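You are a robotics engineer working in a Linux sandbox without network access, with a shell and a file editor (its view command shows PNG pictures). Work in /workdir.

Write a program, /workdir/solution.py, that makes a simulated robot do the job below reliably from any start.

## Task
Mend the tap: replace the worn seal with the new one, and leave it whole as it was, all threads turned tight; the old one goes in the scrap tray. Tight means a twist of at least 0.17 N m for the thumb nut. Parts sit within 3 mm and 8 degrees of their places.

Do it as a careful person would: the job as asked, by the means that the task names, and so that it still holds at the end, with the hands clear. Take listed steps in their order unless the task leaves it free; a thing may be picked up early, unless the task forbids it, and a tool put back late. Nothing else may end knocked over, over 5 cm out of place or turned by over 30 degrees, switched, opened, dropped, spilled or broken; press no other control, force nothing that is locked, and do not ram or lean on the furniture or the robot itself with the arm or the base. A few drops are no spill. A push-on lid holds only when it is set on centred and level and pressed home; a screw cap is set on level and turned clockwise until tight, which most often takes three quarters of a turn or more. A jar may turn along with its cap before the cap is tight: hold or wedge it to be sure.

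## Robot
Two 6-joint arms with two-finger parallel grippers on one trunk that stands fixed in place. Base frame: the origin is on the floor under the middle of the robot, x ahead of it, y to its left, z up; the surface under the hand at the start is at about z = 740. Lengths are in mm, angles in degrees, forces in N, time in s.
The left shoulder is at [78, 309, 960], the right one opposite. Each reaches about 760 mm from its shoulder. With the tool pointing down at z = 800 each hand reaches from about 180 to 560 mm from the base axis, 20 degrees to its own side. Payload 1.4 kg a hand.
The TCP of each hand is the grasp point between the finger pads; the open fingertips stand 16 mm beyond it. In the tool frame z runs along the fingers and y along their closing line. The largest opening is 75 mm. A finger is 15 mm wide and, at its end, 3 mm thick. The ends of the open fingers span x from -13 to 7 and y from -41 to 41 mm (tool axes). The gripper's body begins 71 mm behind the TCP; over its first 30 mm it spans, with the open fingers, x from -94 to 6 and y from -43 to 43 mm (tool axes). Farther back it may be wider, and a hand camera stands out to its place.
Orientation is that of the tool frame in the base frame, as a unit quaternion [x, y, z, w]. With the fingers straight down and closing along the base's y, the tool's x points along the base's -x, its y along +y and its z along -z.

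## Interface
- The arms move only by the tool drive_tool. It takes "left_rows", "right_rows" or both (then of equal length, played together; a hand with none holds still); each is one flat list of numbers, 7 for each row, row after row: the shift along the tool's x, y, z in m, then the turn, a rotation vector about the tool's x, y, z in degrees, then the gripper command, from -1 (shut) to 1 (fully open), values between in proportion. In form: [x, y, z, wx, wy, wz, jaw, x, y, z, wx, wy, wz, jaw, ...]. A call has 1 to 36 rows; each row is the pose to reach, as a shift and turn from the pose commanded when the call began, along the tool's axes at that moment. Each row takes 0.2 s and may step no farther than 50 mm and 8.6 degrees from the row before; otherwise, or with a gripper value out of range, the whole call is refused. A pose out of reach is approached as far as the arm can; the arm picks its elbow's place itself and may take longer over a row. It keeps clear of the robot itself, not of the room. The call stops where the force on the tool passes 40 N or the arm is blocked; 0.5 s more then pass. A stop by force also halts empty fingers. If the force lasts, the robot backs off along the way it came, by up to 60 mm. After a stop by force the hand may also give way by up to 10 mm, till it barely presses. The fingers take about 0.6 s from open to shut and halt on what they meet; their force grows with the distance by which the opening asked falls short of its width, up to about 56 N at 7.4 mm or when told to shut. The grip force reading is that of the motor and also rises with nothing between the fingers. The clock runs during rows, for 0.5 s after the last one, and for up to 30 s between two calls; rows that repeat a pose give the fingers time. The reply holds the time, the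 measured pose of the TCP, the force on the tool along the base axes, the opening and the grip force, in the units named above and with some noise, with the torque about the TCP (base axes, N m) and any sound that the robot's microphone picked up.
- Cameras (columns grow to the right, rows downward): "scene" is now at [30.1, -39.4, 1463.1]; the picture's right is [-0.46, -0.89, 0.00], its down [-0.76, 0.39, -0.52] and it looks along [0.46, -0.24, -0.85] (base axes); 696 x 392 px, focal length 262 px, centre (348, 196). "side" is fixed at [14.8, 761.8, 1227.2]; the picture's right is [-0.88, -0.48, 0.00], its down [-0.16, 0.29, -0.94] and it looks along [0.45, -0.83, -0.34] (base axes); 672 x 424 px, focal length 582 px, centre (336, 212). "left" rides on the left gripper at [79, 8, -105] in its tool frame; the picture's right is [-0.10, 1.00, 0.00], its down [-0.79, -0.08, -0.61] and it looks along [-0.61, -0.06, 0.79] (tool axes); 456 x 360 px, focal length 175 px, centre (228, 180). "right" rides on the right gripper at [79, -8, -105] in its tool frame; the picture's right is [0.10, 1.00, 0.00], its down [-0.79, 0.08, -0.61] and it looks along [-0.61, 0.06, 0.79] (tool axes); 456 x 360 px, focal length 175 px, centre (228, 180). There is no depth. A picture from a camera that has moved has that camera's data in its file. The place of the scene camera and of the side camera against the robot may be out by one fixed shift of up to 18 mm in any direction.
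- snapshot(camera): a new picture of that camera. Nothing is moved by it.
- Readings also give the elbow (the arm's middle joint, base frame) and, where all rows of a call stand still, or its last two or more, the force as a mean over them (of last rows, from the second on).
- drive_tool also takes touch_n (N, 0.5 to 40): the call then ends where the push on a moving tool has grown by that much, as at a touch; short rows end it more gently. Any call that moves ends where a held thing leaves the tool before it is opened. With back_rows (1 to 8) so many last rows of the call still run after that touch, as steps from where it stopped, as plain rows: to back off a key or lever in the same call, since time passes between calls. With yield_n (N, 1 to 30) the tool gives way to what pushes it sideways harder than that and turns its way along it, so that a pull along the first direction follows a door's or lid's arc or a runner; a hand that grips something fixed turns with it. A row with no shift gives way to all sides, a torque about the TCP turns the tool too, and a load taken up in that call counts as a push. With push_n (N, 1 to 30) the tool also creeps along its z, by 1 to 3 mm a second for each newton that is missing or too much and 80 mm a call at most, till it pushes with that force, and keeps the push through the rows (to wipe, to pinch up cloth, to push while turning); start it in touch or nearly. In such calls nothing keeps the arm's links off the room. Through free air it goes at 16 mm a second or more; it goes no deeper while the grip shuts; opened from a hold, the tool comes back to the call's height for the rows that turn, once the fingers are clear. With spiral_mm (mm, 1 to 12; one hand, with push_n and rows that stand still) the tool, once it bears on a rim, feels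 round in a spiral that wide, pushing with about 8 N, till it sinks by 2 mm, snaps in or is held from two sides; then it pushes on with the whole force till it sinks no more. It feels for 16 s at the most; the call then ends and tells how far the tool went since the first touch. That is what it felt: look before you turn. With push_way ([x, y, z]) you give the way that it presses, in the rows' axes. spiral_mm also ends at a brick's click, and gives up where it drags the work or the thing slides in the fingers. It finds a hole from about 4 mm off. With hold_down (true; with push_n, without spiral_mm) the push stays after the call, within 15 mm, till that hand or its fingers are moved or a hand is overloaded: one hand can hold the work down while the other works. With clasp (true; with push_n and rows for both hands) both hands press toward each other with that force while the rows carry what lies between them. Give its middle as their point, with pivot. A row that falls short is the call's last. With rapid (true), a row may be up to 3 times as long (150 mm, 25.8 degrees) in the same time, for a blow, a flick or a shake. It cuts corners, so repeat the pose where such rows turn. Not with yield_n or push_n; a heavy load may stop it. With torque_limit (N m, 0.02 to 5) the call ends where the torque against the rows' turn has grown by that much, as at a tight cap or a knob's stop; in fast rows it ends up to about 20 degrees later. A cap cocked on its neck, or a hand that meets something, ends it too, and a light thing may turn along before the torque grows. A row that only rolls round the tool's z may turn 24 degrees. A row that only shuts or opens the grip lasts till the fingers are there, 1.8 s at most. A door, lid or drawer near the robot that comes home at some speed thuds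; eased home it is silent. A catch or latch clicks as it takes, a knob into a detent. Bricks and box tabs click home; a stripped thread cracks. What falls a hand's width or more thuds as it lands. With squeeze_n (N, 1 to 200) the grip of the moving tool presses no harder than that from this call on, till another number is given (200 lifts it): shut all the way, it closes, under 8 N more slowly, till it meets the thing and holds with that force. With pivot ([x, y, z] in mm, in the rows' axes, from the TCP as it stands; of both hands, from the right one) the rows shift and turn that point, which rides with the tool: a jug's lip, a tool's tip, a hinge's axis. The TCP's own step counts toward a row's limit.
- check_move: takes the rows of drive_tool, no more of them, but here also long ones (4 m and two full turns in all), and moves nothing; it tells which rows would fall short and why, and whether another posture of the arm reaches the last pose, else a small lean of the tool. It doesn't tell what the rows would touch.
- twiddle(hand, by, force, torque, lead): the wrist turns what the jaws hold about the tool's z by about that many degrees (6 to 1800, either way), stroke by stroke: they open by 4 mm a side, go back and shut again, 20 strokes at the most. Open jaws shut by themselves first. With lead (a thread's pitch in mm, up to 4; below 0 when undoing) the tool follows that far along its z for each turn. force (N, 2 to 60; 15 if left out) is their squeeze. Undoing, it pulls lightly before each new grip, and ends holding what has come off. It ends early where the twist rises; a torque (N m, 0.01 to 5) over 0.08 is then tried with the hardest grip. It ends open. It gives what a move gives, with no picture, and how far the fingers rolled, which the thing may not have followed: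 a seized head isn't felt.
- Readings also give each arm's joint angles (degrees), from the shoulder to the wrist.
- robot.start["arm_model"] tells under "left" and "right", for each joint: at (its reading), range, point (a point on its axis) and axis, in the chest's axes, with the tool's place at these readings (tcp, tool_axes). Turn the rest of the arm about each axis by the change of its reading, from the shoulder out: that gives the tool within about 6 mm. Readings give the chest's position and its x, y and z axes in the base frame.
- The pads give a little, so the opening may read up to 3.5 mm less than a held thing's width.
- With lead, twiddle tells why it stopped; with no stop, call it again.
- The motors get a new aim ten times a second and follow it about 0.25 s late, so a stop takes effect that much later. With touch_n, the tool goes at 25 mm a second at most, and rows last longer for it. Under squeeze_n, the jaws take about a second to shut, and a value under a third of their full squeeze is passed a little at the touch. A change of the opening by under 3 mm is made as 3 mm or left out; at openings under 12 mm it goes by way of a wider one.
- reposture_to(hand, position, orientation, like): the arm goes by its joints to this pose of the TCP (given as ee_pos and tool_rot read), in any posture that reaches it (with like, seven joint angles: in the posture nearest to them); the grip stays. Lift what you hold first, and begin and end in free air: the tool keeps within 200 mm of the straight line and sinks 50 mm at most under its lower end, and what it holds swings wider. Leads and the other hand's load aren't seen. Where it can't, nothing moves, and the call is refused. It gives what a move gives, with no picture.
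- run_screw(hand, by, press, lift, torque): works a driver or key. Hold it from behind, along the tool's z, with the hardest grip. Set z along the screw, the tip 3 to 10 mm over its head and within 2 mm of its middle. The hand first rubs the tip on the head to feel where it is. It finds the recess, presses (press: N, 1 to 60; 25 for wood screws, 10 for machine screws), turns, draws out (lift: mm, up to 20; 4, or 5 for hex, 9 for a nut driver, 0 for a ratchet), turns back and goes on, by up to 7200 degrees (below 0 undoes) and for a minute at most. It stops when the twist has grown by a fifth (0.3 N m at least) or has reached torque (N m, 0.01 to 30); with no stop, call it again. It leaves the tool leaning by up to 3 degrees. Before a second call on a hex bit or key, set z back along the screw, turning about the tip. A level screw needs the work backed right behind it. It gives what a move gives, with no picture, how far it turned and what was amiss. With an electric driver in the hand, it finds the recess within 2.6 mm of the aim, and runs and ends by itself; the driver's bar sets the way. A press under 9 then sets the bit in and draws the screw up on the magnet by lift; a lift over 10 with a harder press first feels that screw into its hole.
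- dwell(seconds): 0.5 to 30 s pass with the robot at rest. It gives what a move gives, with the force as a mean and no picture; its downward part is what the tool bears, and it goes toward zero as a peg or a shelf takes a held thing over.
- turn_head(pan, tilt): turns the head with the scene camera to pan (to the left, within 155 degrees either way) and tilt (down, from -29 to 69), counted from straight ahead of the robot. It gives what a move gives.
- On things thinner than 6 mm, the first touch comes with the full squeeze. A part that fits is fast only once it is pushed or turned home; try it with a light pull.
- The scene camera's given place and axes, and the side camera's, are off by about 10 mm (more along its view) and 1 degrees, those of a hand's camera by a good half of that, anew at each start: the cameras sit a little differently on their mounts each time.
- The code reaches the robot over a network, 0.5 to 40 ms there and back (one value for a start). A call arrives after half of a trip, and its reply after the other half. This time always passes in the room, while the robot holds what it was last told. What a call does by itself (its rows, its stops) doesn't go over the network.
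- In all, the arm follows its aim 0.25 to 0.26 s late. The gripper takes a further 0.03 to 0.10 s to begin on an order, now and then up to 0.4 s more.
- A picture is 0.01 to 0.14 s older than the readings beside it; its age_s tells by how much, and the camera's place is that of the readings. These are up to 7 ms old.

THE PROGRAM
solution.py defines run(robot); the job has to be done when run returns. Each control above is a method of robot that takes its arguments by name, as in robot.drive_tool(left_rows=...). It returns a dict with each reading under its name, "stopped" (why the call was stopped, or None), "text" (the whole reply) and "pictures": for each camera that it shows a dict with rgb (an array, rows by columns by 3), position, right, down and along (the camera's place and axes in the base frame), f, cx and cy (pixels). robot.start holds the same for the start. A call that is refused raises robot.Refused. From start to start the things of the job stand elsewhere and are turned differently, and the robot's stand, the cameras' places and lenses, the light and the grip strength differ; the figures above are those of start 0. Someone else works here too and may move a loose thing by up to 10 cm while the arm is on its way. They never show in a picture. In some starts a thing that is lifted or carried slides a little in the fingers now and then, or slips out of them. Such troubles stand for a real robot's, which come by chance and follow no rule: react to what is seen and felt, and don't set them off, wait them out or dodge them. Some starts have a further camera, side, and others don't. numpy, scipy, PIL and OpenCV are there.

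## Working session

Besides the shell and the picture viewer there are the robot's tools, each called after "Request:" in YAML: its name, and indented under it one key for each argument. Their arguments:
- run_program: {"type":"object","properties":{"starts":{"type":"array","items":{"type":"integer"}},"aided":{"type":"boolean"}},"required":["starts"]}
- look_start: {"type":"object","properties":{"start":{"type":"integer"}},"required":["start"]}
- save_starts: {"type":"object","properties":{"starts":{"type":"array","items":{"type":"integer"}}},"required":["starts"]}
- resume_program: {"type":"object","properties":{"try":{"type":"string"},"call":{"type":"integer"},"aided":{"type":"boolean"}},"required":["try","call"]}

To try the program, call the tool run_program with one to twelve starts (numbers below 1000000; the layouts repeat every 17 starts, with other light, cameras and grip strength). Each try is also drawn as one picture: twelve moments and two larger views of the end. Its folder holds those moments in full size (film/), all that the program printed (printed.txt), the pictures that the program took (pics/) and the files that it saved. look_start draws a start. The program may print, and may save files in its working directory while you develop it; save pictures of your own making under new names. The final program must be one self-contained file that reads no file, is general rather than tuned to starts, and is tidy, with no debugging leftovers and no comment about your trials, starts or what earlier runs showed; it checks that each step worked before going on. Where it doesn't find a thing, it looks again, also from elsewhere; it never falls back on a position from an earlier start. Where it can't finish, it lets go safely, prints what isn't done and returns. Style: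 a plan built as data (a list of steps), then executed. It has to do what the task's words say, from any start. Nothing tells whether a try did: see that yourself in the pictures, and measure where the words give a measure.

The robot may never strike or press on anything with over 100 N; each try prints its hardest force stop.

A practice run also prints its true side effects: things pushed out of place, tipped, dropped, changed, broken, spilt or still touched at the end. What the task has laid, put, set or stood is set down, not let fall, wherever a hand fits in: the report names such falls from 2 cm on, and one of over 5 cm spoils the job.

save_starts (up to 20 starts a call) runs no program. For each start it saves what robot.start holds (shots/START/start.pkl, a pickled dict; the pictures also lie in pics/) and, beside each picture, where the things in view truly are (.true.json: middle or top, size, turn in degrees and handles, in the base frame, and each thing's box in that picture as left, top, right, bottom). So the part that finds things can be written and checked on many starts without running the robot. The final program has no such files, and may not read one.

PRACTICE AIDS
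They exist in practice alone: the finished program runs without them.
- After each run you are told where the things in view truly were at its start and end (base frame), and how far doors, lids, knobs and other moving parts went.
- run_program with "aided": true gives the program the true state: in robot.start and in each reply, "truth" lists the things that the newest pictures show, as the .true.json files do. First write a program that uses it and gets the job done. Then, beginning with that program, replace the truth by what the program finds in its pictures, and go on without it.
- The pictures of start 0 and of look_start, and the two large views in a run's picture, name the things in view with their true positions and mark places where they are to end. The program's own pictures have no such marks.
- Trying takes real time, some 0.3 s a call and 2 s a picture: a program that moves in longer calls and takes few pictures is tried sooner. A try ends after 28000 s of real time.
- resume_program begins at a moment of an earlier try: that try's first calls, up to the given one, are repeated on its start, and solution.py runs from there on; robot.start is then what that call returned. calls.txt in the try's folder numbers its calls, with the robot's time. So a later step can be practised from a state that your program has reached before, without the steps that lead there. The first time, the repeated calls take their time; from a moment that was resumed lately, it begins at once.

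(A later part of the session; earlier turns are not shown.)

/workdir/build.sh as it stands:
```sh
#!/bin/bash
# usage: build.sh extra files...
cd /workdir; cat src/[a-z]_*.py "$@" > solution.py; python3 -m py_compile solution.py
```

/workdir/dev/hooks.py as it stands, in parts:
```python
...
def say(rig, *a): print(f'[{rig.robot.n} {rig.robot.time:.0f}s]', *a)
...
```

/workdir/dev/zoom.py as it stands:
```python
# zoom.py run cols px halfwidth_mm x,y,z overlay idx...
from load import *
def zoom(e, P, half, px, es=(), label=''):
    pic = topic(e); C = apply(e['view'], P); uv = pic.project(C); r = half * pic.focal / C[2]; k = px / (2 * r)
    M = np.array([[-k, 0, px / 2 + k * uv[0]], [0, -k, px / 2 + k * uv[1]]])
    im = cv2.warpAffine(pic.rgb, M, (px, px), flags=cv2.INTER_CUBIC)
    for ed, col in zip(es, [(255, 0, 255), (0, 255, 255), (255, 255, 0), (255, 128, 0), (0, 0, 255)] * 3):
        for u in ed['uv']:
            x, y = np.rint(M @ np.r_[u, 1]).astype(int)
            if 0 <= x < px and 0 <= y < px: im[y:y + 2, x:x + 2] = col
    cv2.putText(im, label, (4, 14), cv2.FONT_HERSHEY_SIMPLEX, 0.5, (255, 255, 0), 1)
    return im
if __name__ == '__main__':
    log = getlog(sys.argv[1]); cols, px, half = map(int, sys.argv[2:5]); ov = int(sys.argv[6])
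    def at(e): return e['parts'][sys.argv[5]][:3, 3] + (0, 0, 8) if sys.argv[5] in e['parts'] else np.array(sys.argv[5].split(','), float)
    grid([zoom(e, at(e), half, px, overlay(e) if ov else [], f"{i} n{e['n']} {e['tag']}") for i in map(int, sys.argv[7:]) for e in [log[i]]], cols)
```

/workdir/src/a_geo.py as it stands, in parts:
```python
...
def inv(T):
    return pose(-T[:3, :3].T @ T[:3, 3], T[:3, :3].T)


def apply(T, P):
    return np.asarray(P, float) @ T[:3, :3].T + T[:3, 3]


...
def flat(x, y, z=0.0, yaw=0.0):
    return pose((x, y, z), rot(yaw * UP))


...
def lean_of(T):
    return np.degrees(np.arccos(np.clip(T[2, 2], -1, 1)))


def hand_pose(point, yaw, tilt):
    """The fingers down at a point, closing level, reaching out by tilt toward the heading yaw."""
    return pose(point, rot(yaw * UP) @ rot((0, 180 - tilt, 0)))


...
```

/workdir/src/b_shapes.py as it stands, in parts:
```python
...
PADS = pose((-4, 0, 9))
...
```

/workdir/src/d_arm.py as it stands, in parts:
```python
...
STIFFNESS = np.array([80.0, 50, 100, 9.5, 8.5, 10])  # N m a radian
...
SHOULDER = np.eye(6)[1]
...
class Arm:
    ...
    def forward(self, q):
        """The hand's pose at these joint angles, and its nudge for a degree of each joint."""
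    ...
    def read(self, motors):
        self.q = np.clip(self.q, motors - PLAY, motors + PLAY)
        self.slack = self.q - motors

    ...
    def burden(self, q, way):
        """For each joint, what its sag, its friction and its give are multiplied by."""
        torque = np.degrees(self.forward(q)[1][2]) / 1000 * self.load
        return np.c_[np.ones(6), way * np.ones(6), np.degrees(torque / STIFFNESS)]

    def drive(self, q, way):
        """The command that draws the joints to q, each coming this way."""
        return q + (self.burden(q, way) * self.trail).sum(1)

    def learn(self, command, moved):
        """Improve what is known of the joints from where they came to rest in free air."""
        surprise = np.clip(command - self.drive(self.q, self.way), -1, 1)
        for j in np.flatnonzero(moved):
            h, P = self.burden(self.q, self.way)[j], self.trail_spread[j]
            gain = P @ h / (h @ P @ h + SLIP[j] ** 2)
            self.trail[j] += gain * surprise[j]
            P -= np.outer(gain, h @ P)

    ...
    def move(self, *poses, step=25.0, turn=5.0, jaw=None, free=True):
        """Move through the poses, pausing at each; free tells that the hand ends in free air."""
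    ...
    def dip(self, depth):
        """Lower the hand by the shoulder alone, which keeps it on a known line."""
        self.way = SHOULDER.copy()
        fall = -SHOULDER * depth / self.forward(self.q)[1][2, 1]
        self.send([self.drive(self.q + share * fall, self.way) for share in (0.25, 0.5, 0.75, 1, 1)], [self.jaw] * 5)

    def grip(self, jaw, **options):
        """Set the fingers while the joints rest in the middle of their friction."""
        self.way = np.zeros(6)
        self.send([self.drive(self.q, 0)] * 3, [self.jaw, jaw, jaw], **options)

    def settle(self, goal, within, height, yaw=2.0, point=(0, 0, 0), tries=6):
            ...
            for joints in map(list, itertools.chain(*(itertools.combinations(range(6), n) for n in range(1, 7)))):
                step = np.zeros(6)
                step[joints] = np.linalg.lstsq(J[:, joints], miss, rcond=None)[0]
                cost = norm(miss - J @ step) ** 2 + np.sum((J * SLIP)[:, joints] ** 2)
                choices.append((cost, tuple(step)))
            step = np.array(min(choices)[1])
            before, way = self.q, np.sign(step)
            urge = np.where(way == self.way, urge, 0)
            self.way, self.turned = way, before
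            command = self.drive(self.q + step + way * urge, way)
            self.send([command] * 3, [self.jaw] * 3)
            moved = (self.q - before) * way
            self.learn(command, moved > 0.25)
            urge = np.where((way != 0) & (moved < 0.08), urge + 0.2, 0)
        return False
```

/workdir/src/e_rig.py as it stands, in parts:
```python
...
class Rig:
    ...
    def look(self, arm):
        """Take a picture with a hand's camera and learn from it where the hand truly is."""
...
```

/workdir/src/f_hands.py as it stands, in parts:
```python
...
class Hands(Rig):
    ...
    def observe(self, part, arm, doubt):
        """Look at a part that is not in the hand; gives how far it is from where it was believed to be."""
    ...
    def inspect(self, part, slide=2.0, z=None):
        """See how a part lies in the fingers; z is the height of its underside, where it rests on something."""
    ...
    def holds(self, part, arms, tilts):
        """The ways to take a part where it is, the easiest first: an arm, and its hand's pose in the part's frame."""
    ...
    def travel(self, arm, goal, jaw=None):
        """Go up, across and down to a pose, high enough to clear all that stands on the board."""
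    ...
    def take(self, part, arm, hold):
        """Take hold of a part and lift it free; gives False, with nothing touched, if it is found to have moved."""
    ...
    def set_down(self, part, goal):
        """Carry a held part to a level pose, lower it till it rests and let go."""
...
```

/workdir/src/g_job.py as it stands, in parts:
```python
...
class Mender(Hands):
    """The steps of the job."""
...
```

View /workdir/runs/016_start1/film.png

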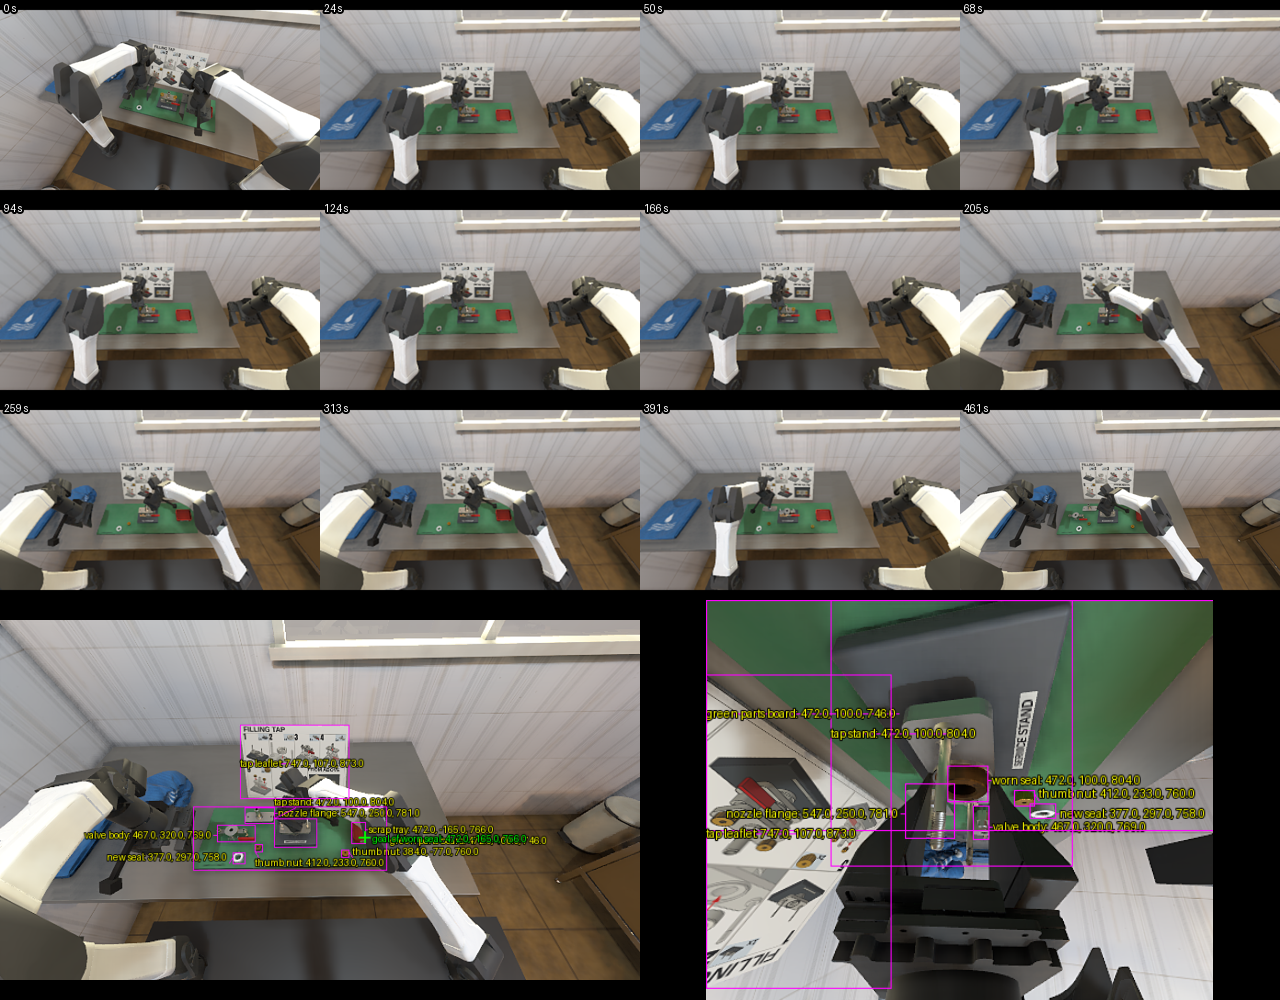

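```bash
cd /workdir && grep -v "^\.\.\.\." runs/016_start0/printed.txt | cut -c1-165 | awk '/=====  *2|===== 2/{f=1} f' | grep -v stroke | tail -52; echo; echo; grep -v "^\.\.\.\." runs/016_start9/printed.txt | cut -c1-165 | tail -75
```

```text
[57 171s] ===== 2 unscrew right nut real 542
[58 175s]    move l [-180.  429.  219.] miss [ 1.  -1.5  2.3  0.5 -0.5 -0.3] F [-1.3 -3.  -3.8] load 0.0
[59 179s]    move r [ -1. -46. 132.] miss [ 1.1  0.9  1.7  0.2 -0.4  0. ] F [1.8 0.6 3.1] load 0.0
[60 179s] look#14 r jump [-2.7  3.6 -2.6] [(0.82, 60), (0.87, 222)] stand [-0.4 -0.1 -0.1]
[60 179s]    right nut [ -0.5 -46.3  93.4] [ 0.  -0.  -0.1] moved [-0.  -0.2  0.4] score 0.85 true-est [ 0.5  0.3 -0.4] yaw 0 tilt 0
[61 181s]    settle True 1 from [-1.7  4.5  4.7] to [-0.4  0.1  1.3 -0.   0.4 -0.6]
[62 183s]    move r [ -0. -46. 105.] miss [ 0.3 -0.8 -0.6  0.  -0.1 -0. ] F [2.2 3.1 4.5] load 0.0
[63 183s] look#15 r jump [ 0.3 -0.1 -0.3] [(1.0, 40), (0.83, 247)] stand [-0.3 -0.1 -0. ]
[63 183s]    right nut [ -0.4 -46.3  93.5] [ 0. -0. -0.] moved [-0.  -0.2  0.2] score 0.85 true-est [ 0.4  0.3 -0.5] yaw 0 tilt 0
[63 183s]    settle True 0 from [ 0.5 -0.9 -1. ] to [ 0.5 -0.9 -1.  -0.   0.  -0.1]
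[66 189s] look#16 r jump [0.4 0.3 0.8] [(1.0, 40), (0.83, 247)] stand [-0.2 -0.1 -0. ]
[66 189s]    right nut [ -0.3 -46.3  93.8] [ 0. -0. -0.] moved [-0.1 -0.2  0. ] score 0.85 true-est [ 0.3  0.3 -0.8] yaw 90 tilt 0
[66 189s]    settle True 0 from [ 0.4 -0.5 -0.3] to [ 0.4 -0.5 -0.3  0.1  0.  -0.2]
[74 225s] look#17 r jump [-0.1  0.1 -0.2] [(1.0, 40), (0.84, 249)] stand [-0.2 -0.1  0. ]
[74 225s]    right nut [ -0.2 -46.2  95.3] [ 0. -0.  0.] moved [-0.  -0.2 -0. ] score 0.9 true-est [ 0.2  0.2 -0.3] yaw -88 tilt 0
[74 225s]    settle True 0 from [-0.5 -0.1 -0.2] to [-0.5 -0.1 -0.2 -0.1  0.1 -0.2]
[82 260s] look#18 r jump [-0.2  0.   0. ] [(0.98, 41), (0.84, 245)] stand [-0.1 -0.1  0. ]
[82 260s]    right nut [ -0.1 -46.3  96.7] [ 0. -0.  0.] moved [-0.1 -0.2 -0. ] score 0.94 true-est [ 0.1  0.3 -0.7] yaw 91 tilt 0
[82 260s]    settle True 0 from [-0.  -0.5 -0. ] to [-0.  -0.5 -0.  -0.2  0.3 -0.3]
[90 296s] look#19 r jump [-0.1 -0.  -0.2] [(1.0, 40), (0.83, 242)] stand [-0. -0.  0.]
[90 296s]    right nut [ -0.1 -46.3  98.2] [ 0. -0.  0.] moved [-0.1 -0.2 -0. ] score 0.94 true-est [ 0.1  0.3 -0.2] yaw 269 tilt 0
[90 296s]    settle True 0 from [ 0.8 -0.8 -1.3] to [ 0.8 -0.8 -1.3 -0.2  0.3 -0.2]
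[98 331s] look#20 r jump [-0.1  0.3 -0.3] [(0.98, 41), (0.83, 241)] stand [ 0. -0.  0.]
[98 331s]    right nut [  0.  -46.3  99.6] [ 0. -0.  0.] moved [-0.  -0.2  0.4] score 0.75 true-est [-0.   0.3 -0.6] yaw -65 tilt 0
[99 333s]    settle True 1 from [ 0.7 -0.6 -2. ] to [-0.1  0.  -1.4  0.1  0.6  0.5]
[101 337s]    move r [  0. -46. 135.] miss [ -2.1  -1.3 -10.9  -0.7   1.5   0.2] F [-1.7 -0.3 -4.6] load 0.0
[102 339s]    move r [  0. -46. 111.] miss [ 2.  -0.8  0.3 -0.3  0.  -0. ] F [7.4 3.4 2.9] load 0.0
[109 372s] look#21 r jump [ 0.1  0.1 -0.1] [(1.0, 40), (0.83, 246)] stand [ 0.1 -0.   0. ]
[109 372s]    right nut [  0.1 -46.   99.1] [ 0. -0.  0.] moved [-0.  -0.  -0.1] score 0.0 true-est [ -14.1 -146.   -99.1] yaw -22 tilt 0
[113 377s]    settle True 4 from [ 0.1 -1.4 -2.2] to [-0.2 -0.2 -1.3  0.3  0.3 -0. ]
[121 413s] look#22 r jump [-0.1 -0.1  0.2] [(1.0, 40), (0.85, 242)] stand [ 0.2 -0.1  0.1]
[121 413s]    right nut [  0.2 -46.1  99.2] [ 0.  -0.   0.1] moved [-0. -0. -0.] score 0.0 true-est [ -14.2 -145.9  -99.2] yaw -22 tilt 0
[121 413s]    settle True 0 from [ 0.5 -1.4 -0.9] to [ 0.5 -1.4 -0.9 -0.3  0.1 -0.2]
[129 449s] look#23 r jump [ 0.3  0.1 -0.3] [(1.0, 40), (0.84, 243)] stand [ 0.2 -0.1  0.1]
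[129 449s]    right nut [  0.3 -46.1  99.1] [-0.  -0.   0.1] moved [-0.   0.  -0.1] score 0.0 true-est [ -14.3 -145.9  -99.1] yaw -22 tilt 0
[129 449s]    settle True 0 from [ 0.5 -1.4 -1.2] to [ 0.5 -1.4 -1.2 -0.3  0.2 -0.2]
Traceback (most recent call last):
  File "solution.py", line 1381, in run
    rig.attempt(action, name) if hasattr(rig, 'attempt') else getattr(rig, action)(rig.parts.get(name))
                                                              ~~~~~~~~~~~~~~~~~~~~^^^^^^^^^^^^^^^^^^^^^
  File "solution.py", line 1205, in unscrew
    thread.undo()
    ~~~~~~~~~~~^^
  File "solution.py", line 1174, in undo
    raise Trouble(f'the {self.nut.name} does not come off')
<run_path>.Trouble: the right nut does not come off

[134 475s] END real 1658


[37 85s]    stroke [0.7 4.5 0.5 0.1 0.8 1.3] 23.5 52.8 Tz -0.1 z 95.9
[38 91s]    stroke [1.7 4.3 0.8 0.1 0.6 1.1] 23.5 53.0 Tz -0.1 z 96.2
[39 97s]    stroke [1.7 4.4 0.7 0.2 0.6 0.9] 23.5 52.6 Tz -0.12 z 96.4
[40 102s]    stroke [2.5 4.4 0.9 0.2 0.4 0.9] 23.8 53.5 Tz -0.1 z 96.7
[41 106s]    stroke [-1.9  0.6 -1.2  0.2  0.7 -0.3] 33.6 0.0 Tz 0.08 z 96.9
[42 106s] look#9 l jump [ 0.   0.2 -1.2] [(1.0, 82), (0.89, 255)] stand [-0.9  0.3  0.1]
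[42 106s]    left nut [-1.1 46.3 96.8] [ 0.  -0.   0.1] moved [-0.1 -0.  -0.1] score 0.88 true-est [ 1.1 -0.3 -0.8] yaw 82 tilt 0
[48 113s]    settle False 6 from [-1.9  0.8 -2.3] to [ 0.9 -0.4 -0.9 -0.1 -0.1 -0.4]
[49 116s]    stroke [ 3.4  4.9 -0.3  0.3  0.1  0.9] 23.8 53.3 Tz -0.13 z 96.8
[50 121s]    stroke [ 0.1  4.4 -0.8  0.2  0.7  1. ] 24.0 53.0 Tz -0.12 z 97.1
[51 127s]    stroke [-0.8  4.3 -0.6  0.2  1.   0.9] 24.0 52.4 Tz -0.1 z 97.3
[52 133s]    stroke [-0.5  4.2 -1.6  0.1  0.7  0.9] 24.0 53.1 Tz -0.09 z 97.6
[53 139s]    stroke [-0.7  3.9 -0.9  0.2  1.2  0.9] 24.0 52.5 Tz -0.12 z 97.8
[54 144s]    stroke [-0.7  3.6 -1.1  0.1  1.3  0.9] 24.0 53.4 Tz -0.11 z 98.1
[55 148s]    stroke [-4.1  1.4 -2.9  0.1  1.  -0. ] 33.8 0.1 Tz 0.08 z 98.3
[56 148s] look#10 l jump [-0.   0.3 -0.6] [(1.0, 82), (0.91, 270)] stand [-0.9  0.4  0.1]
[56 148s]    left nut [-1.1 46.3 98.4] [ 0.  -0.   0.1] moved [-0.1 -0.1  0.1] score 0.94 true-est [ 1.1 -0.3 -0.4] yaw 260 tilt 0
[57 149s]    settle True 1 from [-4.1  1.7 -3.6] to [-0.8  0.4  0.5 -0.1  0.4 -0.8]
[58 152s]    stroke [2.8 4.6 0.4 0.2 0.2 1. ] 23.8 52.8 Tz -0.16 z 98.4
[59 158s]    stroke [-0.4  4.3 -1.8  0.2  1.   0.9] 24.0 53.7 Tz -0.12 z 98.7
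[60 163s]    stroke [ 0.   4.1 -2.4  0.   0.8  1. ] 24.0 53.3 Tz -0.09 z 98.9
[61 169s]    stroke [ 0.6  4.2 -2.6  0.1  0.6  1.1] 24.0 53.2 Tz -0.13 z 99.2
[62 175s]    stroke [ 0.2  4.3 -2.1  0.1  0.7  1.2] 24.0 53.1 Tz -0.11 z 99.2
[63 180s]    stroke [-5.6  2.4  1.8  0.3  1.5  0.4] 24.0 53.1 Tz -0.1 z 99.2
[64 184s]    stroke [-4.6  0.8 -3.4  0.4  1.3 -0.1] 33.8 0.0 Tz 0.08 z 99.2
[65 184s] look#11 l jump [-0.4  0.7 -0.8] [(1.0, 80), (0.91, 269)] stand [-0.9  0.4  0.2]
[65 184s]    left nut [-1.  46.4 99.3] [ 0.  -0.   0.2] moved [ 0.  -0.   0.1] score 0.0 true-est [  1.  -92.4  -6.3] yaw 0 tilt 0
[68 188s]    settle True 3 from [-4.9  1.6 -4.3] to [ 0.3 -0.1 -0.2  0.   0.5 -0.2]
[69 190s]    stroke [ 0.7  4.2 -0.8  0.7  0.4  0.2] 5.3 53.2 Tz -0.21 z 99.2
[70 196s]    stroke [ 0.   4.  -1.3  0.6  0.7  0.1] 5.3 53.5 Tz -0.17 z 99.2
[71 202s]    stroke [ 0.4  3.9 -0.7  0.6  0.6  0.2] 5.3 53.0 Tz -0.12 z 99.2
[72 208s]    stroke [ 0.1  4.  -1.9  0.6  0.5  0.2] 5.3 52.8 Tz -0.18 z 99.2
[73 214s]    stroke [ 0.4  3.9 -1.3  0.6  0.6  0.2] 5.3 52.7 Tz -0.17 z 99.2
[74 220s]    stroke [ 0.2  4.  -2.2  0.6  0.6  0.2] 5.3 52.9 Tz -0.18 z 99.2
[75 223s]    stroke [-3.3  1.7 -3.3  0.3  0.8 -0.2] 34.3 0.1 Tz 0.05 z 99.2
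[76 223s] look#12 l jump [-0.4  0.6 -1.1] [(1.0, 81), (0.89, 256)] stand [-0.9  0.4  0.2]
[76 223s]    left nut [-1.1 46.4 99.1] [-0.  -0.   0.2] moved [-0.   0.  -0.1] score 0.0 true-est [  1.1 -92.4  -6.1] yaw 0 tilt 0
[77 225s]    settle True 1 from [-3.6  2.3 -4.4] to [-1.2  0.7 -0.9  0.1  0.6  0.1]
[78 227s]    stroke [ 1.2  4.4 -0.5  0.6  0.5  0.1] 5.3 53.3 Tz -0.17 z 99.2
[79 233s]    stroke [ 1.5  4.3 -0.3  0.6  0.7  0.2] 5.3 53.1 Tz -0.17 z 99.2
[80 239s]    stroke [ 0.7  4.3 -1.4  0.7  0.8  0.3] 5.3 52.8 Tz -0.14 z 99.2
[81 245s]    stroke [ 0.8  4.3 -1.8  0.6  0.4  0.3] 5.3 53.0 Tz -0.13 z 99.2
[82 251s]    stroke [0.8 4.3 0.2 0.7 0.7 0.3] 5.3 53.4 Tz -0.17 z 99.2
[83 256s]    stroke [ 1.4  4.  -0.5  0.6  0.6  0.4] 5.3 52.9 Tz -0.18 z 99.2
[84 260s]    stroke [-2.1  0.2 -2.4  0.2  0.7 -0.3] 34.3 0.0 Tz 0.04 z 99.2
[85 260s] look#13 l jump [-0.5  0.6 -1.1] [(1.0, 82), (0.91, 254)] stand [-0.9  0.4  0.3]
[85 260s]    left nut [-1.1 46.4 99.3] [0.  0.  0.3] moved [ 0.  -0.   0.1] score 0.0 true-est [  1.1 -92.4  -6.3] yaw 1 tilt 0
[88 264s]    settle True 3 from [-2.6  0.8 -3.6] to [-0.4  0.1 -0.9  0.   0.2 -0.4]
[89 266s]    stroke [ 0.6  4.6 -0.5  0.6  0.8  0.3] 5.3 53.0 Tz -0.15 z 99.2
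[90 272s]    stroke [ 0.8  4.6 -1.   0.6  0.7  0.3] 5.3 53.2 Tz -0.19 z 99.2
[91 278s]    stroke [ 0.9  4.8 -0.3  0.7  0.7  0.4] 5.3 53.3 Tz -0.16 z 99.2
[92 284s]    stroke [ 1.4  4.6 -0.9  0.5  0.3  0.4] 5.3 52.5 Tz -0.19 z 99.2
[93 290s]    stroke [1.1 4.4 0.5 0.6 0.5 0.3] 5.3 52.9 Tz -0.18 z 99.2
[94 296s]    stroke [0.7 4.3 0.5 0.8 0.7 0.4] 5.3 52.8 Tz -0.16 z 99.2
[95 300s]    stroke [-1.8  1.  -1.1  0.1  0.3 -0.3] 34.3 0.0 Tz 0.08 z 99.2
[96 300s] look#14 l jump [-0.5  0.3 -1.4] [(1.0, 83), (0.9, 255)] stand [-1.   0.4  0.3]
[96 300s]    left nut [-1.2 46.4 99.1] [-0.  -0.   0.3] moved [ 0.   0.  -0.1] score 0.0 true-est [  1.2 -92.4  -6.1] yaw 1 tilt 0
[100 304s]    settle True 4 from [-2.2  1.2 -2.5] to [ 0.1 -0.2 -0.6 -0.3  0.6  0.6]
[101 307s]    stroke [ 0.8  4.3 -0.4  0.7  0.3  0.2] 5.3 52.7 Tz -0.15 z 99.2
[102 313s]    stroke [-0.7  3.4 -1.8  0.4  0.7  0.1] 5.3 52.9 Tz -0.14 z 99.2
[103 319s]    stroke [-1.   3.6 -2.1  0.5  0.8  0.1] 5.3 53.0 Tz -0.15 z 99.2
[104 325s]    stroke [-0.4  4.  -1.9  0.7  0.8  0.2] 5.3 53.2 Tz -0.11 z 99.2
[105 330s]    stroke [-1.   3.7 -1.9  0.6  0.9  0.1] 5.3 52.8 Tz -0.14 z 99.2
Traceback (most recent call last):
  File "solution.py", line 1381, in run
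    rig.attempt(action, name) if hasattr(rig, 'attempt') else getattr(rig, action)(rig.parts.get(name))
                                                              ~~~~~~~~~~~~~~~~~~~~^^^^^^^^^^^^^^^^^^^^^
  File "solution.py", line 1205, in unscrew
    thread.undo()
    ~~~~~~~~~~~^^
  File "solution.py", line 1174, in undo
    raise Trouble(f'the {self.nut.name} does not come off')
<run_path>.Trouble: the left nut does not come off

[105 330s] END real 1214
```

```bash
cd /workdir/dev && cat > raw.py <<'E'
from load import *
n, _, k = sys.argv[1].partition('_'); side = sys.argv[2]; a, b = int(sys.argv[3]), int(sys.argv[4])
R = pickle.load(open(glob.glob(f'/workdir/runs/{int(n):03d}_start{k}*/raw.pkl')[0], 'rb'))
for r in R:
    if r['side'][0] == side and a <= r['n'] <= b:
        print(r['n'], 'q', r['q'].round(1), 'cmd-q', (r['cmds'][-1] - r['q']).round(2), 'way', r['way'].astype(int), *(['sag', r['trail'][:, 0].round(2), 'fr', r['trail'][:, 1].round(2)] if len(sys.argv) > 5 else []))
E
python3 raw.py 16_1 r 114 190 1 | cut -c1-220; echo; python3 raw.py 16_9 l 0 30 1 | cut -c1-220;  python3 raw.py 16_9 l 41 49 1 | cut -c1-220; grep -c TEXT ../runs/016_start1/printed.txt; sed -n '171,174p' ../runs/016_start1/calls.txt | cut -c1-400
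```

```text
114 q [ 35.5  48.4  59.2  47.6  68.4 -35.2] cmd-q [ 0.43 -1.38 -1.16  0.46 -0.81  0.49] way [ 1 -1 -1  1 -1  1] sag [-0.18  0.25 -0.37  0.05  0.07  0.  ] fr [0.46 1.01 0.62 0.45 0.84 0.63]
116 q [ 33.5  24.9 126.   -2.1  87.6   0. ] cmd-q [-0.49  0.33  0.47 -0.87  0.65  0.66] way [-1  1  1 -1  1  1] sag [-0.18  0.25 -0.37  0.05  0.07  0.  ] fr [0.46 1.01 0.62 0.45 0.84 0.63]
118 q [ 33.7  26.7 126.7  -4.9  88.1   0.3] cmd-q [ 0.44  0.74  0.51 -0.84  0.69  0.51] way [ 1  1  1 -1  1  1] sag [-0.03 -0.32 -0.11 -0.18 -0.14  0.02] fr [0.46 1.01 0.62 0.45 0.82 0.63]
119 q [ 33.7  27.9 127.   -6.4  88.2   0.3] cmd-q [ 0.42  1.05  0.54 -0.78  0.61  0.5 ] way [ 1  1  1 -1  1  1] sag [-0.03 -0.32 -0.11 -0.18 -0.14  0.02] fr [0.46 1.01 0.62 0.45 0.82 0.63]
120 q [ 33.7  27.9 127.   -6.4  88.2   0.3] cmd-q [-0.03 -0.32 -0.12 -0.17 -0.14  0.02] way [0 0 0 0 0 0] sag [-0.03 -0.32 -0.11 -0.18 -0.14  0.02] fr [0.46 1.01 0.62 0.45 0.82 0.63]
121 q [ 33.7  24.3 126.3  -2.3  88.2   0.3] cmd-q [-0.03 -1.6  -0.98  1.06 -0.14  0.02] way [ 0 -1 -1  1  0  0] sag [-0.03 -0.32 -0.11 -0.18 -0.14  0.02] fr [0.46 1.01 0.62 0.45 0.82 0.63]
123 q [ 33.7  22.6 125.5   0.1  88.3   0.3] cmd-q [-0.03 -1.52 -1.    0.89 -0.14  0.02] way [ 0 -1 -1  1  0  0] sag [-0.03 -0.45 -0.23  0.22 -0.14  0.02] fr [0.46 1.08 0.68 0.61 0.82 0.63]
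124 q [-19.5  -6.1 109.8  67.4  84.9 -18.8] cmd-q [-0.35  0.04 -1.04  0.7   0.45 -0.5 ] way [-1  1 -1  1  1 -1] sag [-0.03 -0.45 -0.26  0.23 -0.14  0.02] fr [0.46 1.08 0.69 0.62 0.82 0.63]
171 q [ 40.8  58.   49.   45.6  71.7 -29.8] cmd-q [ 0.32  1.28  0.64 -0.52 -0.75 -0.63] way [ 1  1  1 -1 -1 -1] sag [ 0.08 -0.74 -0.31  0.14 -0.21  0.1 ] fr [0.46 1.05 0.69 0.61 0.82 0.62]
173 q [ 40.4  58.3  52.1  42.2  71.3 -30.3] cmd-q [-0.46  1.44  0.26 -0.33 -0.69 -0.45] way [-1  1  1 -1 -1 -1] sag [-0.09 -0.74 -0.1   0.11  0.    0.02] fr [0.43 1.05 0.72 0.62 0.79 0.62]
175 q [ 40.4  58.6  52.1  42.2  71.3 -30. ] cmd-q [-0.06  1.42 -0.9   0.46  0.04  0.7 ] way [0 1 0 0 0 1] sag [-0.06 -0.74 -0.24  0.18  0.04  0.09] fr [0.42 1.05 0.71 0.61 0.78 0.62]
176 q [ 40.4  58.7  52.1  42.3  71.2 -30. ] cmd-q [-0.06  1.13 -0.24  0.11 -0.78 -0.8 ] way [ 0  1  0  0 -1 -1] sag [-0.06 -0.74 -0.24  0.18  0.04  0.08] fr [0.42 1.05 0.71 0.61 0.78 0.62]
177 q [ 40.4  58.7  52.1  42.3  71.2 -30.7] cmd-q [-0.06  0.91 -0.24  0.17  0.04 -0.31] way [ 0  1  0  0  0 -1] sag [-0.06 -0.74 -0.24  0.18  0.04  0.08] fr [0.42 1.05 0.71 0.61 0.78 0.62]
178 q [ 40.4  58.7  52.1  42.3  71.2 -30.2] cmd-q [-0.06  1.11 -0.24  0.16  0.04  0.59] way [0 1 0 0 0 1] sag [-0.06 -0.74 -0.24  0.18  0.04  0.13] fr [0.42 1.05 0.71 0.61 0.78 0.61]
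179 q [ 40.4  58.7  52.1  42.3  71.2 -30.2] cmd-q [-0.06  1.28 -0.21  0.16  0.04 -0.65] way [ 0  1  0  0  0 -1] sag [-0.06 -0.74 -0.24  0.18  0.04  0.1 ] fr [0.42 1.05 0.71 0.61 0.78 0.59]
180 q [ 40.4  58.7  52.1  42.3  71.2 -30.2] cmd-q [-0.06  1.49 -0.25  0.18  0.04 -0.8 ] way [ 0  1  0  0  0 -1] sag [-0.06 -0.74 -0.24  0.18  0.04  0.1 ] fr [0.42 1.05 0.71 0.61 0.78 0.59]
181 q [ 40.4  59.   52.4  41.1  71.2 -30.3] cmd-q [ 0.02  1.14  1.07 -0.82  0.95 -0.3 ] way [ 0  1  1 -1  1 -1] sag [-0.06 -0.74 -0.24  0.18  0.04  0.1 ] fr [0.42 1.05 0.71 0.61 0.78 0.59]
183 q [ 40.4  59.4  52.3  41.2  71.3 -30. ] cmd-q [-0.06  1.39 -0.69  0.34 -0.81  0.62] way [ 0  1  0  0 -1  1] sag [-0.06 -0.74 -0.24  0.18  0.04  0.1 ] fr [0.42 1.05 0.71 0.61 0.78 0.59]
184 q [ 40.4  59.4  52.3  41.2  71.3 -30. ] cmd-q [-0.06  1.08 -0.24  0.18  0.04 -0.79] way [ 0  1  0  0  0 -1] sag [-0.06 -0.74 -0.24  0.18  0.04  0.09] fr [0.42 1.05 0.71 0.61 0.78 0.58]
185 q [ 40.4  59.7  52.3  41.2  71.3 -30.5] cmd-q [-0.06  1.04 -0.24  0.11  0.04 -0.43] way [ 0  1  0  0  0 -1] sag [-0.06 -0.74 -0.24  0.18  0.04  0.09] fr [0.42 1.05 0.71 0.61 0.78 0.58]
186 q [ 40.4  59.7  52.3  41.2  71.3 -30.6] cmd-q [-0.06  0.83 -0.24  0.18 -0.95 -0.77] way [ 0  1  0  0 -1 -1] sag [-0.06 -0.74 -0.24  0.18  0.04  0.1 ] fr [0.42 1.05 0.71 0.61 0.78 0.58]
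187 q [ 40.4  59.7  52.3  41.2  71.1 -30.8] cmd-q [-0.06  1.03 -0.25  0.17 -0.96 -0.59] way [ 0  1  0  0 -1 -1] sag [-0.06 -0.74 -0.24  0.18  0.04  0.1 ] fr [0.42 1.05 0.71 0.61 0.78 0.58]
188 q [ 40.4  59.7  52.4  41.2  71.1 -30.8] cmd-q [-0.06  1.22 -0.28  0.18  0.04  0.1 ] way [0 1 0 0 0 0] sag [-0.06 -0.74 -0.24  0.18  0.04  0.1 ] fr [0.42 1.05 0.71 0.61 0.78 0.58]
189 q [ 40.4  59.7  54.5  39.4  71.1 -30.4] cmd-q [-0.06 -0.74  0.4  -0.55  0.04  0.62] way [ 0  0  1 -1  0  1] sag [-0.06 -0.74 -0.24  0.18  0.04  0.1 ] fr [0.42 1.05 0.71 0.61 0.78 0.58]
190 q [ 40.4  59.7  54.7  39.1  71.  -30.4] cmd-q [-0.06 -0.72 -0.43  0.38  0.14  0.15] way [0 0 0 0 0 0] sag [-0.06 -0.74 -0.26  0.14  0.04  0.09] fr [0.42 1.05 0.7  0.61 0.78 0.58]

9 q [  3.3  28.   94.8  49.3  88.4 -12.7] cmd-q [ 0.27  1.52 -1.58 -0.16 -0.77 -0.45] way [ 1  1 -1 -1 -1 -1] sag [0. 0. 0. 0. 0. 0.] fr [0.5  1.23 0.78 0.67 0.67 0.62]
12 q [ 16.8  42.8  63.5  57.5  74.  -54.2] cmd-q [ 0.49  1.84 -1.88  1.38 -0.83 -0.58] way [ 1  1 -1  1 -1 -1] sag [-0.2   0.18 -0.57  0.38  0.    0.02] fr [0.48 1.32 0.89 0.62 0.67 0.62]
14 q [ 17.2  41.7  68.2  54.2  73.  -53.8] cmd-q [ 0.55 -1.57  0.78 -0.83 -0.99  0.57] way [ 1 -1  1 -1 -1  1] sag [-0.04  0.41 -0.84  0.61 -0.13  0.03] fr [0.49 1.34 0.91 0.7  0.69 0.62]
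15 q [ 17.3  42.2  71.6  49.8  72.9 -53.7] cmd-q [ 0.54  1.6   1.29 -1.2  -0.98  0.43] way [ 1  1  1 -1 -1  1] sag [ 0.01  0.1  -0.51  0.33 -0.21 -0.  ] fr [0.49 1.62 1.14 0.86 0.69 0.59]
17 q [ 20.6  38.9  77.2  41.9 101.4  36.8] cmd-q [ 1.13  1.07 -1.86  1.87  0.28  0.56] way [ 1  1 -1  1  1  1] sag [ 0.01  0.1  -0.51  0.33 -0.21 -0.  ] fr [0.49 1.62 1.14 0.86 0.69 0.59]
18 q [ 17.6  41.7  72.5  48.5  72.7 -53.5] cmd-q [-0.73  1.72 -1.22  1.32 -0.81 -0.85] way [-1  1 -1  1 -1 -1] sag [ 0.01  0.1  -0.51  0.33 -0.21 -0.  ] fr [0.49 1.62 1.14 0.86 0.69 0.59]
20 q [ 17.6  41.7  72.2  48.8  72.8 -53.6] cmd-q [ 0.01  0.1  -0.02  1.42  1.05 -0.  ] way [0 0 0 1 1 0] sag [ 0.01  0.1  -0.51  0.33 -0.21 -0.  ] fr [0.49 1.62 1.14 0.86 0.69 0.59]
21 q [ 17.6  41.7  72.2  48.8  72.9 -53.1] cmd-q [0.01 0.04 1.23 0.53 1.03 0.88] way [0 0 1 0 1 1] sag [ 0.01  0.1  -0.51  0.5  -0.21 -0.  ] fr [0.49 1.62 1.14 0.87 0.69 0.59]
22 q [ 17.6  41.8  72.2  48.6  73.  -52.4] cmd-q [0.01 0.08 1.39 0.63 0.97 0.8 ] way [0 0 1 0 1 1] sag [ 0.01  0.1  -0.51  0.5  -0.21  0.23] fr [0.49 1.62 1.14 0.87 0.69 0.6 ]
23 q [ 17.6  41.8  72.4  48.6  73.  -53.3] cmd-q [ 0.01  1.94 -0.73  2.35  0.79 -0.95] way [ 0  1  0  1  1 -1] sag [ 0.01  0.1  -0.51  0.5  -0.21  0.22] fr [0.49 1.62 1.14 0.87 0.69 0.6 ]
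24 q [ 17.6  41.8  72.2  49.   73.1 -53.7] cmd-q [ 0.01  0.1  -0.39  2.04  0.94 -0.78] way [ 0  0  0  1  1 -1] sag [ 0.01  0.1  -0.51  0.5  -0.21  0.  ] fr [0.49 1.62 1.14 0.87 0.69 0.73]
25 q [ 17.6  41.8  72.2  48.9  73.1 -53.5] cmd-q [0.01 0.1  1.1  0.8  0.8  1.13] way [0 0 1 0 1 1] sag [ 0.01  0.1  -0.51  0.77 -0.21 -0.01] fr [0.49 1.62 1.14 0.9  0.69 0.74]
26 q [ 20.6  38.9  77.5  41.2 101.9  36.9] cmd-q [ 1.13  0.83 -1.78  2.96 -0.21  0.8 ] way [ 1  1 -1  1  1  1] sag [ 0.01  0.1  -0.51  0.77 -0.21  0.06] fr [0.49 1.62 1.14 0.9  0.69 0.78]
27 q [ 20.7  38.9  77.   42.8 101.4  37.3] cmd-q [ 1.04  0.78 -1.31  1.42  0.35  0.4 ] way [ 1  1 -1  1  1  1] sag [ 0.01  0.1  -0.51  0.77 -0.21  0.06] fr [0.49 1.62 1.14 0.9  0.69 0.78]
28 q [ 20.7  38.9  77.1  42.7 101.3  37.3] cmd-q [ 1.04  0.77 -1.52  1.57  0.44  0.4 ] way [ 1  1 -1  1  1  1] sag [ 0.01  0.1  -0.51  0.77 -0.21  0.06] fr [0.49 1.62 1.14 0.9  0.69 0.78]
29 q [ 20.7  38.7  77.5  42.4 101.3  37.4] cmd-q [ 1.04  0.92 -1.91  1.97  0.44  0.3 ] way [ 1  1 -1  1  1  1] sag [ 0.01  0.1  -0.51  0.77 -0.21  0.06] fr [0.49 1.62 1.14 0.9  0.69 0.78]
30 q [ 20.7  38.8  77.1  42.7 101.2  37.4] cmd-q [ 1.04  0.83 -1.58  1.71  0.52  0.36] way [ 1  1 -1  1  1  1] sag [ 0.01  0.1  -0.51  0.77 -0.21  0.06] fr [0.49 1.62 1.14 0.9  0.69 0.78]
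41 q [ 17.3  41.5  72.5  49.8  72.7 -54. ] cmd-q [-0.47  1.37 -1.26  0.84 -0.85 -0.39] way [-1  1 -1  1 -1 -1] sag [ 0.01  0.1  -0.51  0.77 -0.21  0.06] fr [0.49 1.62 1.14 0.9  0.69 0.78]
43 q [ 17.2  41.5  71.5  50.   72.7 -53.6] cmd-q [ 0.01  0.1  -0.89  0.45 -0.21  0.63] way [ 0  0 -1  0  0  1] sag [ 0.01  0.1  -0.51  0.77 -0.21  0.06] fr [0.49 1.62 1.14 0.9  0.69 0.78]
44 q [ 17.2  41.5  72.7  49.8  72.6 -55.4] cmd-q [ 0.01  0.16  0.74  0.95 -0.96 -0.43] way [ 0  0  1  0 -1 -1] sag [ 0.01  0.1   0.17  0.77 -0.21 -0.13] fr [0.49 1.62 1.13 0.9  0.69 0.78]
45 q [ 17.2  41.3  72.9  49.7  72.6 -54.6] cmd-q [ 0.01  0.22 -1.66  0.85 -0.21  0.76] way [ 0  0 -1  0  0  1] sag [ 0.01  0.1  -0.1   0.77 -0.21  0.1 ] fr [0.49 1.62 1.02 0.9  0.69 0.73]
46 q [ 17.2  41.3  72.9  49.7  72.6 -54.1] cmd-q [ 0.01  0.1  -0.1  -0.73 -0.21  0.88] way [ 0  0  0 -1  0  1] sag [ 0.01  0.1  -0.1   0.77 -0.21  0.08] fr [0.49 1.62 1.02 0.9  0.69 0.72]
47 q [ 17.2  41.3  72.9  49.6  72.6 -54.1] cmd-q [ 0.01  0.1  -0.11 -0.85 -0.21  0.09] way [ 0  0  0 -1  0  0] sag [ 0.01  0.1  -0.1   0.77 -0.21  0.1 ] fr [0.49 1.62 1.02 0.9  0.69 0.73]
48 q [ 17.2  41.3  72.8  48.9  72.6 -54.1] cmd-q [ 0.01  0.1  -0.07 -0.36 -0.21  0.1 ] way [ 0  0  0 -1  0  0] sag [ 0.01  0.1  -0.1   0.77 -0.21  0.1 ] fr [0.49 1.62 1.02 0.9  0.69 0.73]
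49 q [ 20.6  38.8  77.4  41.8 101.5  37.2] cmd-q [ 1.1   0.62 -1.42  2.62  0.15  0.56] way [ 1  1 -1  1  1  1] sag [ 0.01  0.1  -0.1   0.57 -0.21  0.1 ] fr [0.49 1.62 1.02 0.91 0.69 0.73]
0
171 440.7 s drive_tool
172 440.7 s snapshot
173 442.5 s drive_tool
174 442.5 s snapshot
```

```bash
cd /workdir/dev && cat > r2.py <<'E'
from load import *
st = pickle.load(open('/workdir/shots/0/start.pkl','rb'))
class Rb:
    def __init__(s, start): s.start = start
m = Mender(Rb(st))
for f in sorted(glob.glob('/workdir/runs/016*/raw.pkl')):
    R = pickle.load(open(f, 'rb'))
    for side in ('left', 'right'):
        arm = getattr(m, side)
        for j in (1, 2, 3):
            out = []
            for r in R:
                if r['side'] != side or r['opening'] < 30 or r['load'] or r['way'][j] == 0: continue
                c = r['cmds'][:, j] * r['way'][j]; k = len(c) - 1
                while k > 0 and c[k - 1] <= c[k] + 0.5: k -= 1
                if c[-1] - c[k] < (4.0 if j == 1 else 3.0): continue
                Jz = np.degrees(arm.forward(r['q'])[1][2, j]) / 1000
                out.append((Jz, r['way'][j], r['cmds'][-1][j] - r['q'][j]))
            out.sort()
            print(f[14:24], side[0], 'J', j + 1, ' + ', ' '.join(f'{a:.2f}:{c:.1f}' for a, b, c in out if b > 0)[:150], '\n' + ' ' * 17 + ' - ', ' '.join(f'{a:.2f}:{c:.1f}' for a, b, c in out if b < 0)[:150])
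E
python3 r2.py
```

```text
016_start0 l J 2  +  -0.50:1.6 -0.50:0.9 -0.50:1.2 -0.50:1.5 -0.50:1.5 -0.35:0.9 
                  -  -0.23:-0.9
016_start0 l J 3  +  -0.29:0.2 
                  -  -0.29:-1.0 -0.29:-1.5 -0.29:-1.6 -0.29:-1.4 -0.29:-0.4 -0.27:-0.7 -0.23:-1.0
016_start0 l J 4  +   
                  -  -0.04:-0.5 0.01:-0.4
016_start0 r J 2  +  -0.44:1.3 -0.44:0.8 -0.44:0.8 -0.44:1.2 -0.44:1.0 -0.44:1.0 -0.44:1.0 -0.44:1.0 -0.44:1.2 -0.31:1.0 
                  -  -0.22:-0.7
016_start0 r J 3  +  -0.28:0.4 -0.28:0.2 
                  -  -0.28:-1.0 -0.28:-0.9 -0.28:-1.3 -0.28:-1.2 -0.28:-0.6 -0.28:-1.1 -0.28:-0.6 -0.28:-0.7 -0.25:-1.3 -0.22:-1.1
016_start0 r J 4  +   
                  -  -0.03:-0.1
016_start1 l J 2  +  -0.44:1.4 -0.43:1.3 -0.43:1.3 -0.43:1.2 -0.43:1.5 -0.43:1.2 -0.31:0.9 
                  -  -0.23:-1.0 -0.23:-0.8
016_start1 l J 3  +  -0.30:0.2 -0.28:0.2 
                  -  -0.31:-1.9 -0.29:-1.4 -0.28:-1.9 -0.28:-1.2 -0.28:-1.1 -0.28:-1.1 -0.28:-1.0 -0.27:-1.2 -0.22:-0.9
016_start1 l J 4  +  -0.04:0.5 0.00:0.5 
                  -  -0.06:-0.4 -0.03:-0.5
016_start1 r J 2  +  -0.52:1.4 -0.52:1.7 -0.52:1.7 -0.52:1.6 -0.38:0.8 
                  -  -0.52:-1.0 -0.22:-0.8
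016_start1 r J 3  +  -0.33:0.6 -0.30:0.5 -0.30:0.1 
                  -  -0.31:-1.1 -0.30:-1.8 -0.30:-1.7 -0.30:-1.5 -0.26:-0.8 -0.25:-1.0 -0.23:-0.5
016_start1 r J 4  +   
                  -  -0.05:-0.6
016_start9 l J 2  +  -0.48:1.8 -0.48:1.7 -0.47:1.4 -0.47:1.5 -0.47:1.3 -0.47:1.7 -0.47:1.5 -0.47:1.5 -0.47:1.3 -0.36:1.5 
                  -  
016_start9 l J 3  +   
                  -  -0.30:-1.2 -0.30:-1.9 -0.30:-1.6 -0.30:-1.1 -0.30:-1.3 -0.29:-1.6 -0.29:-1.1 -0.29:-1.4 -0.29:-1.0 -0.23:-1.6
016_start9 l J 4  +   
                  -  -0.05:-1.2 0.00:-0.2
016_start9 r J 2  +  -0.43:0.7 
                  -  -0.23:-1.0
016_start9 r J 3  +   
                  -  -0.24:-0.3
016_start9 r J 4  +  -0.01:0.7 
                  -  
```

```bash
cd /workdir/dev && python3 zoom.py 16_1 3 420 45 "worn seal" 1 37 38 39 && cp ../pics/m.png ../pics/a.png && python3 zoom.py 16_1 3 420 45 "worn seal" 0 37 38 39 && python3 -c "
from PIL import Image; import numpy as np
Image.fromarray(np.vstack([np.array(Image.open('/workdir/pics/a.png')), np.array(Image.open('/workdir/pics/m.png'))])).save('/workdir/pics/m.png')"; ls ../runs/016_start1/film | head -30
```

```text
00_0s.png
01_24s.png
02_50s.png
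03_68s.png
04_94s.png
05_124s.png
06_166s.png
07_205s.png
08_259s.png
09_313s.png
10_391s.png
11_461s.png
```

View /workdir/pics/m.png

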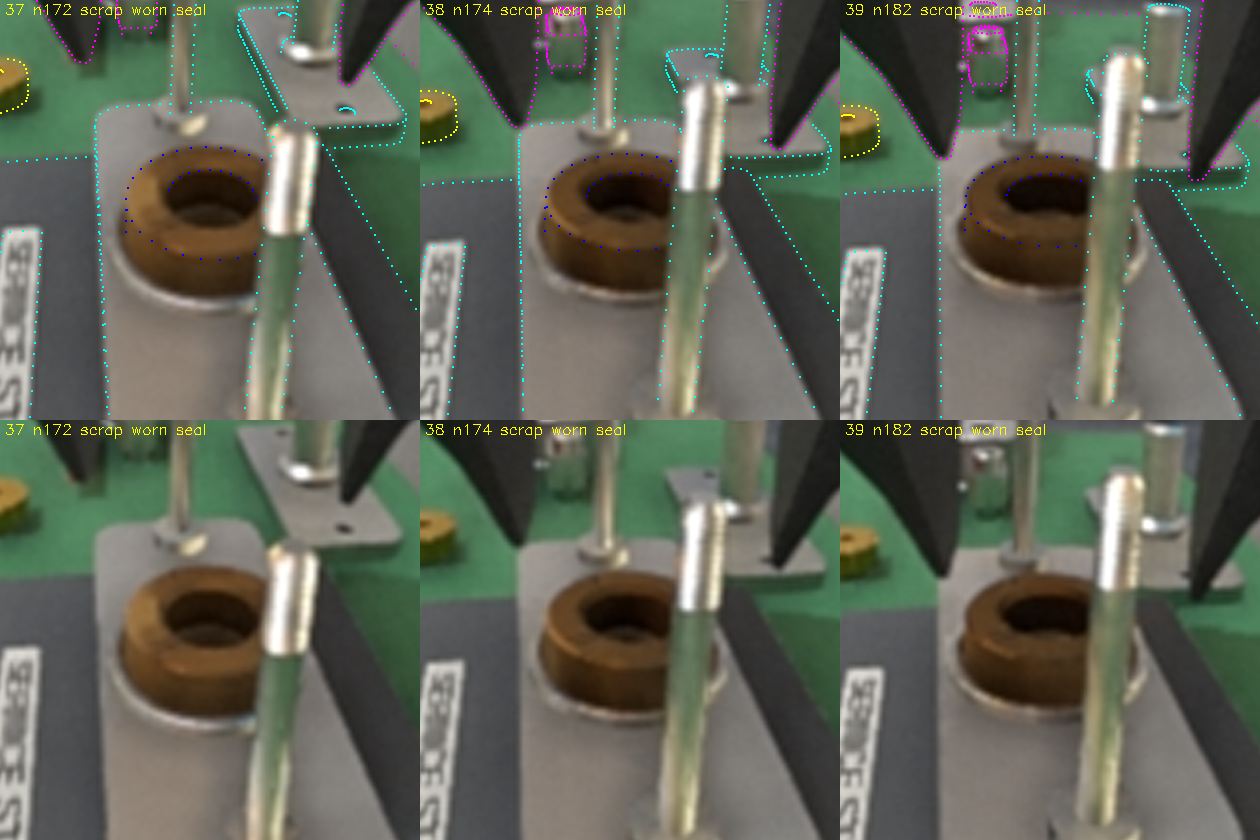

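```bash
cd /workdir && python3 - <<'E'
p='src/d_arm.py'; s=open(p).read()
s=s.replace("""        torque = np.degrees(self.forward(q)[1][2]) / 1000 * self.load
        return np.c_[np.ones(6), way * np.ones(6), np.degrees(torque / STIFFNESS)]
""","""        levers = np.degrees(self.forward(q)[1][2]) / 1000
        strain = 1 + SHOULDER * 1.5 * (np.abs(levers) - 0.45)
        return np.c_[np.ones(6), way * strain, np.degrees(levers * self.load / STIFFNESS)]
""")
s=s.replace('''        """Improve what is known of the joints from where they came to rest in free air."""
        surprise = np.clip(command - self.drive(self.q, self.way), -1, 1)
        for j in np.flatnonzero(moved):
''','''        """Improve what is known of the joints from where they came to rest in free air, or stuck."""
        surprise = np.clip(command - self.drive(self.q, self.way), -1, 1)
        stuck = ~moved & (surprise * self.way > 0.2)
        self.trail_spread[stuck, 0, 0] += 0.3 * surprise[stuck] ** 2
        for j in np.flatnonzero(moved | stuck):
''')
s=s.replace("""        self.way, self.turned = way, before
""","""        self.way, self.turned = way, before
""")
open(p,'w').write(s)
E
cat > dev/x1.py <<'E'
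LAST = 1
def extra(rig):
    arm = rig.left
    for tilt, jaw in ((10, 36), (35, 36)):
        rig.travel(arm, hand_pose((-20, 130, 30), -10, tilt), jaw); rig.look(arm)
        arm.move(hand_pose((-20, 130, 14), -10, tilt), step=5); rig.look(arm)
        arm.move(hand_pose((-20, 130, 3), -10, tilt), step=3, free=False)
        for k in range(3):
            arm.dip(4 + 3 * k); rig.look(arm)
            tips = apply(arm.pose @ inv(PADS), [(x, y, 16) for x in (-7.5, 2.9) for y in (-19, 19)])
            say(rig, 'TOUCH', tilt, 'lean', round(180 - lean_of(arm.pose), 1), tips[:, 2].round(1))
        arm.move(hand_pose((-20, 130, 30), -10, tilt), step=5)
    seal = rig.parts['new seal']
    seal.kind.squeeze = 5
    a, hold = next(rig.holds(seal, [arm], [20]))
    rig.take(seal, arm, hold)
    for sq in (5, 10, 20, 40, 200):
        arm.grip(0, squeeze_n=sq); rig.inspect(seal)
    arm.grip(0, squeeze_n=14); rig.inspect(seal)
    rig.set_down(seal, flat(-20, 150)); rig.observe(seal, arm, 4)
E
./build.sh dev/hooks.py dev/x1.py
```

```text
(no output)
```

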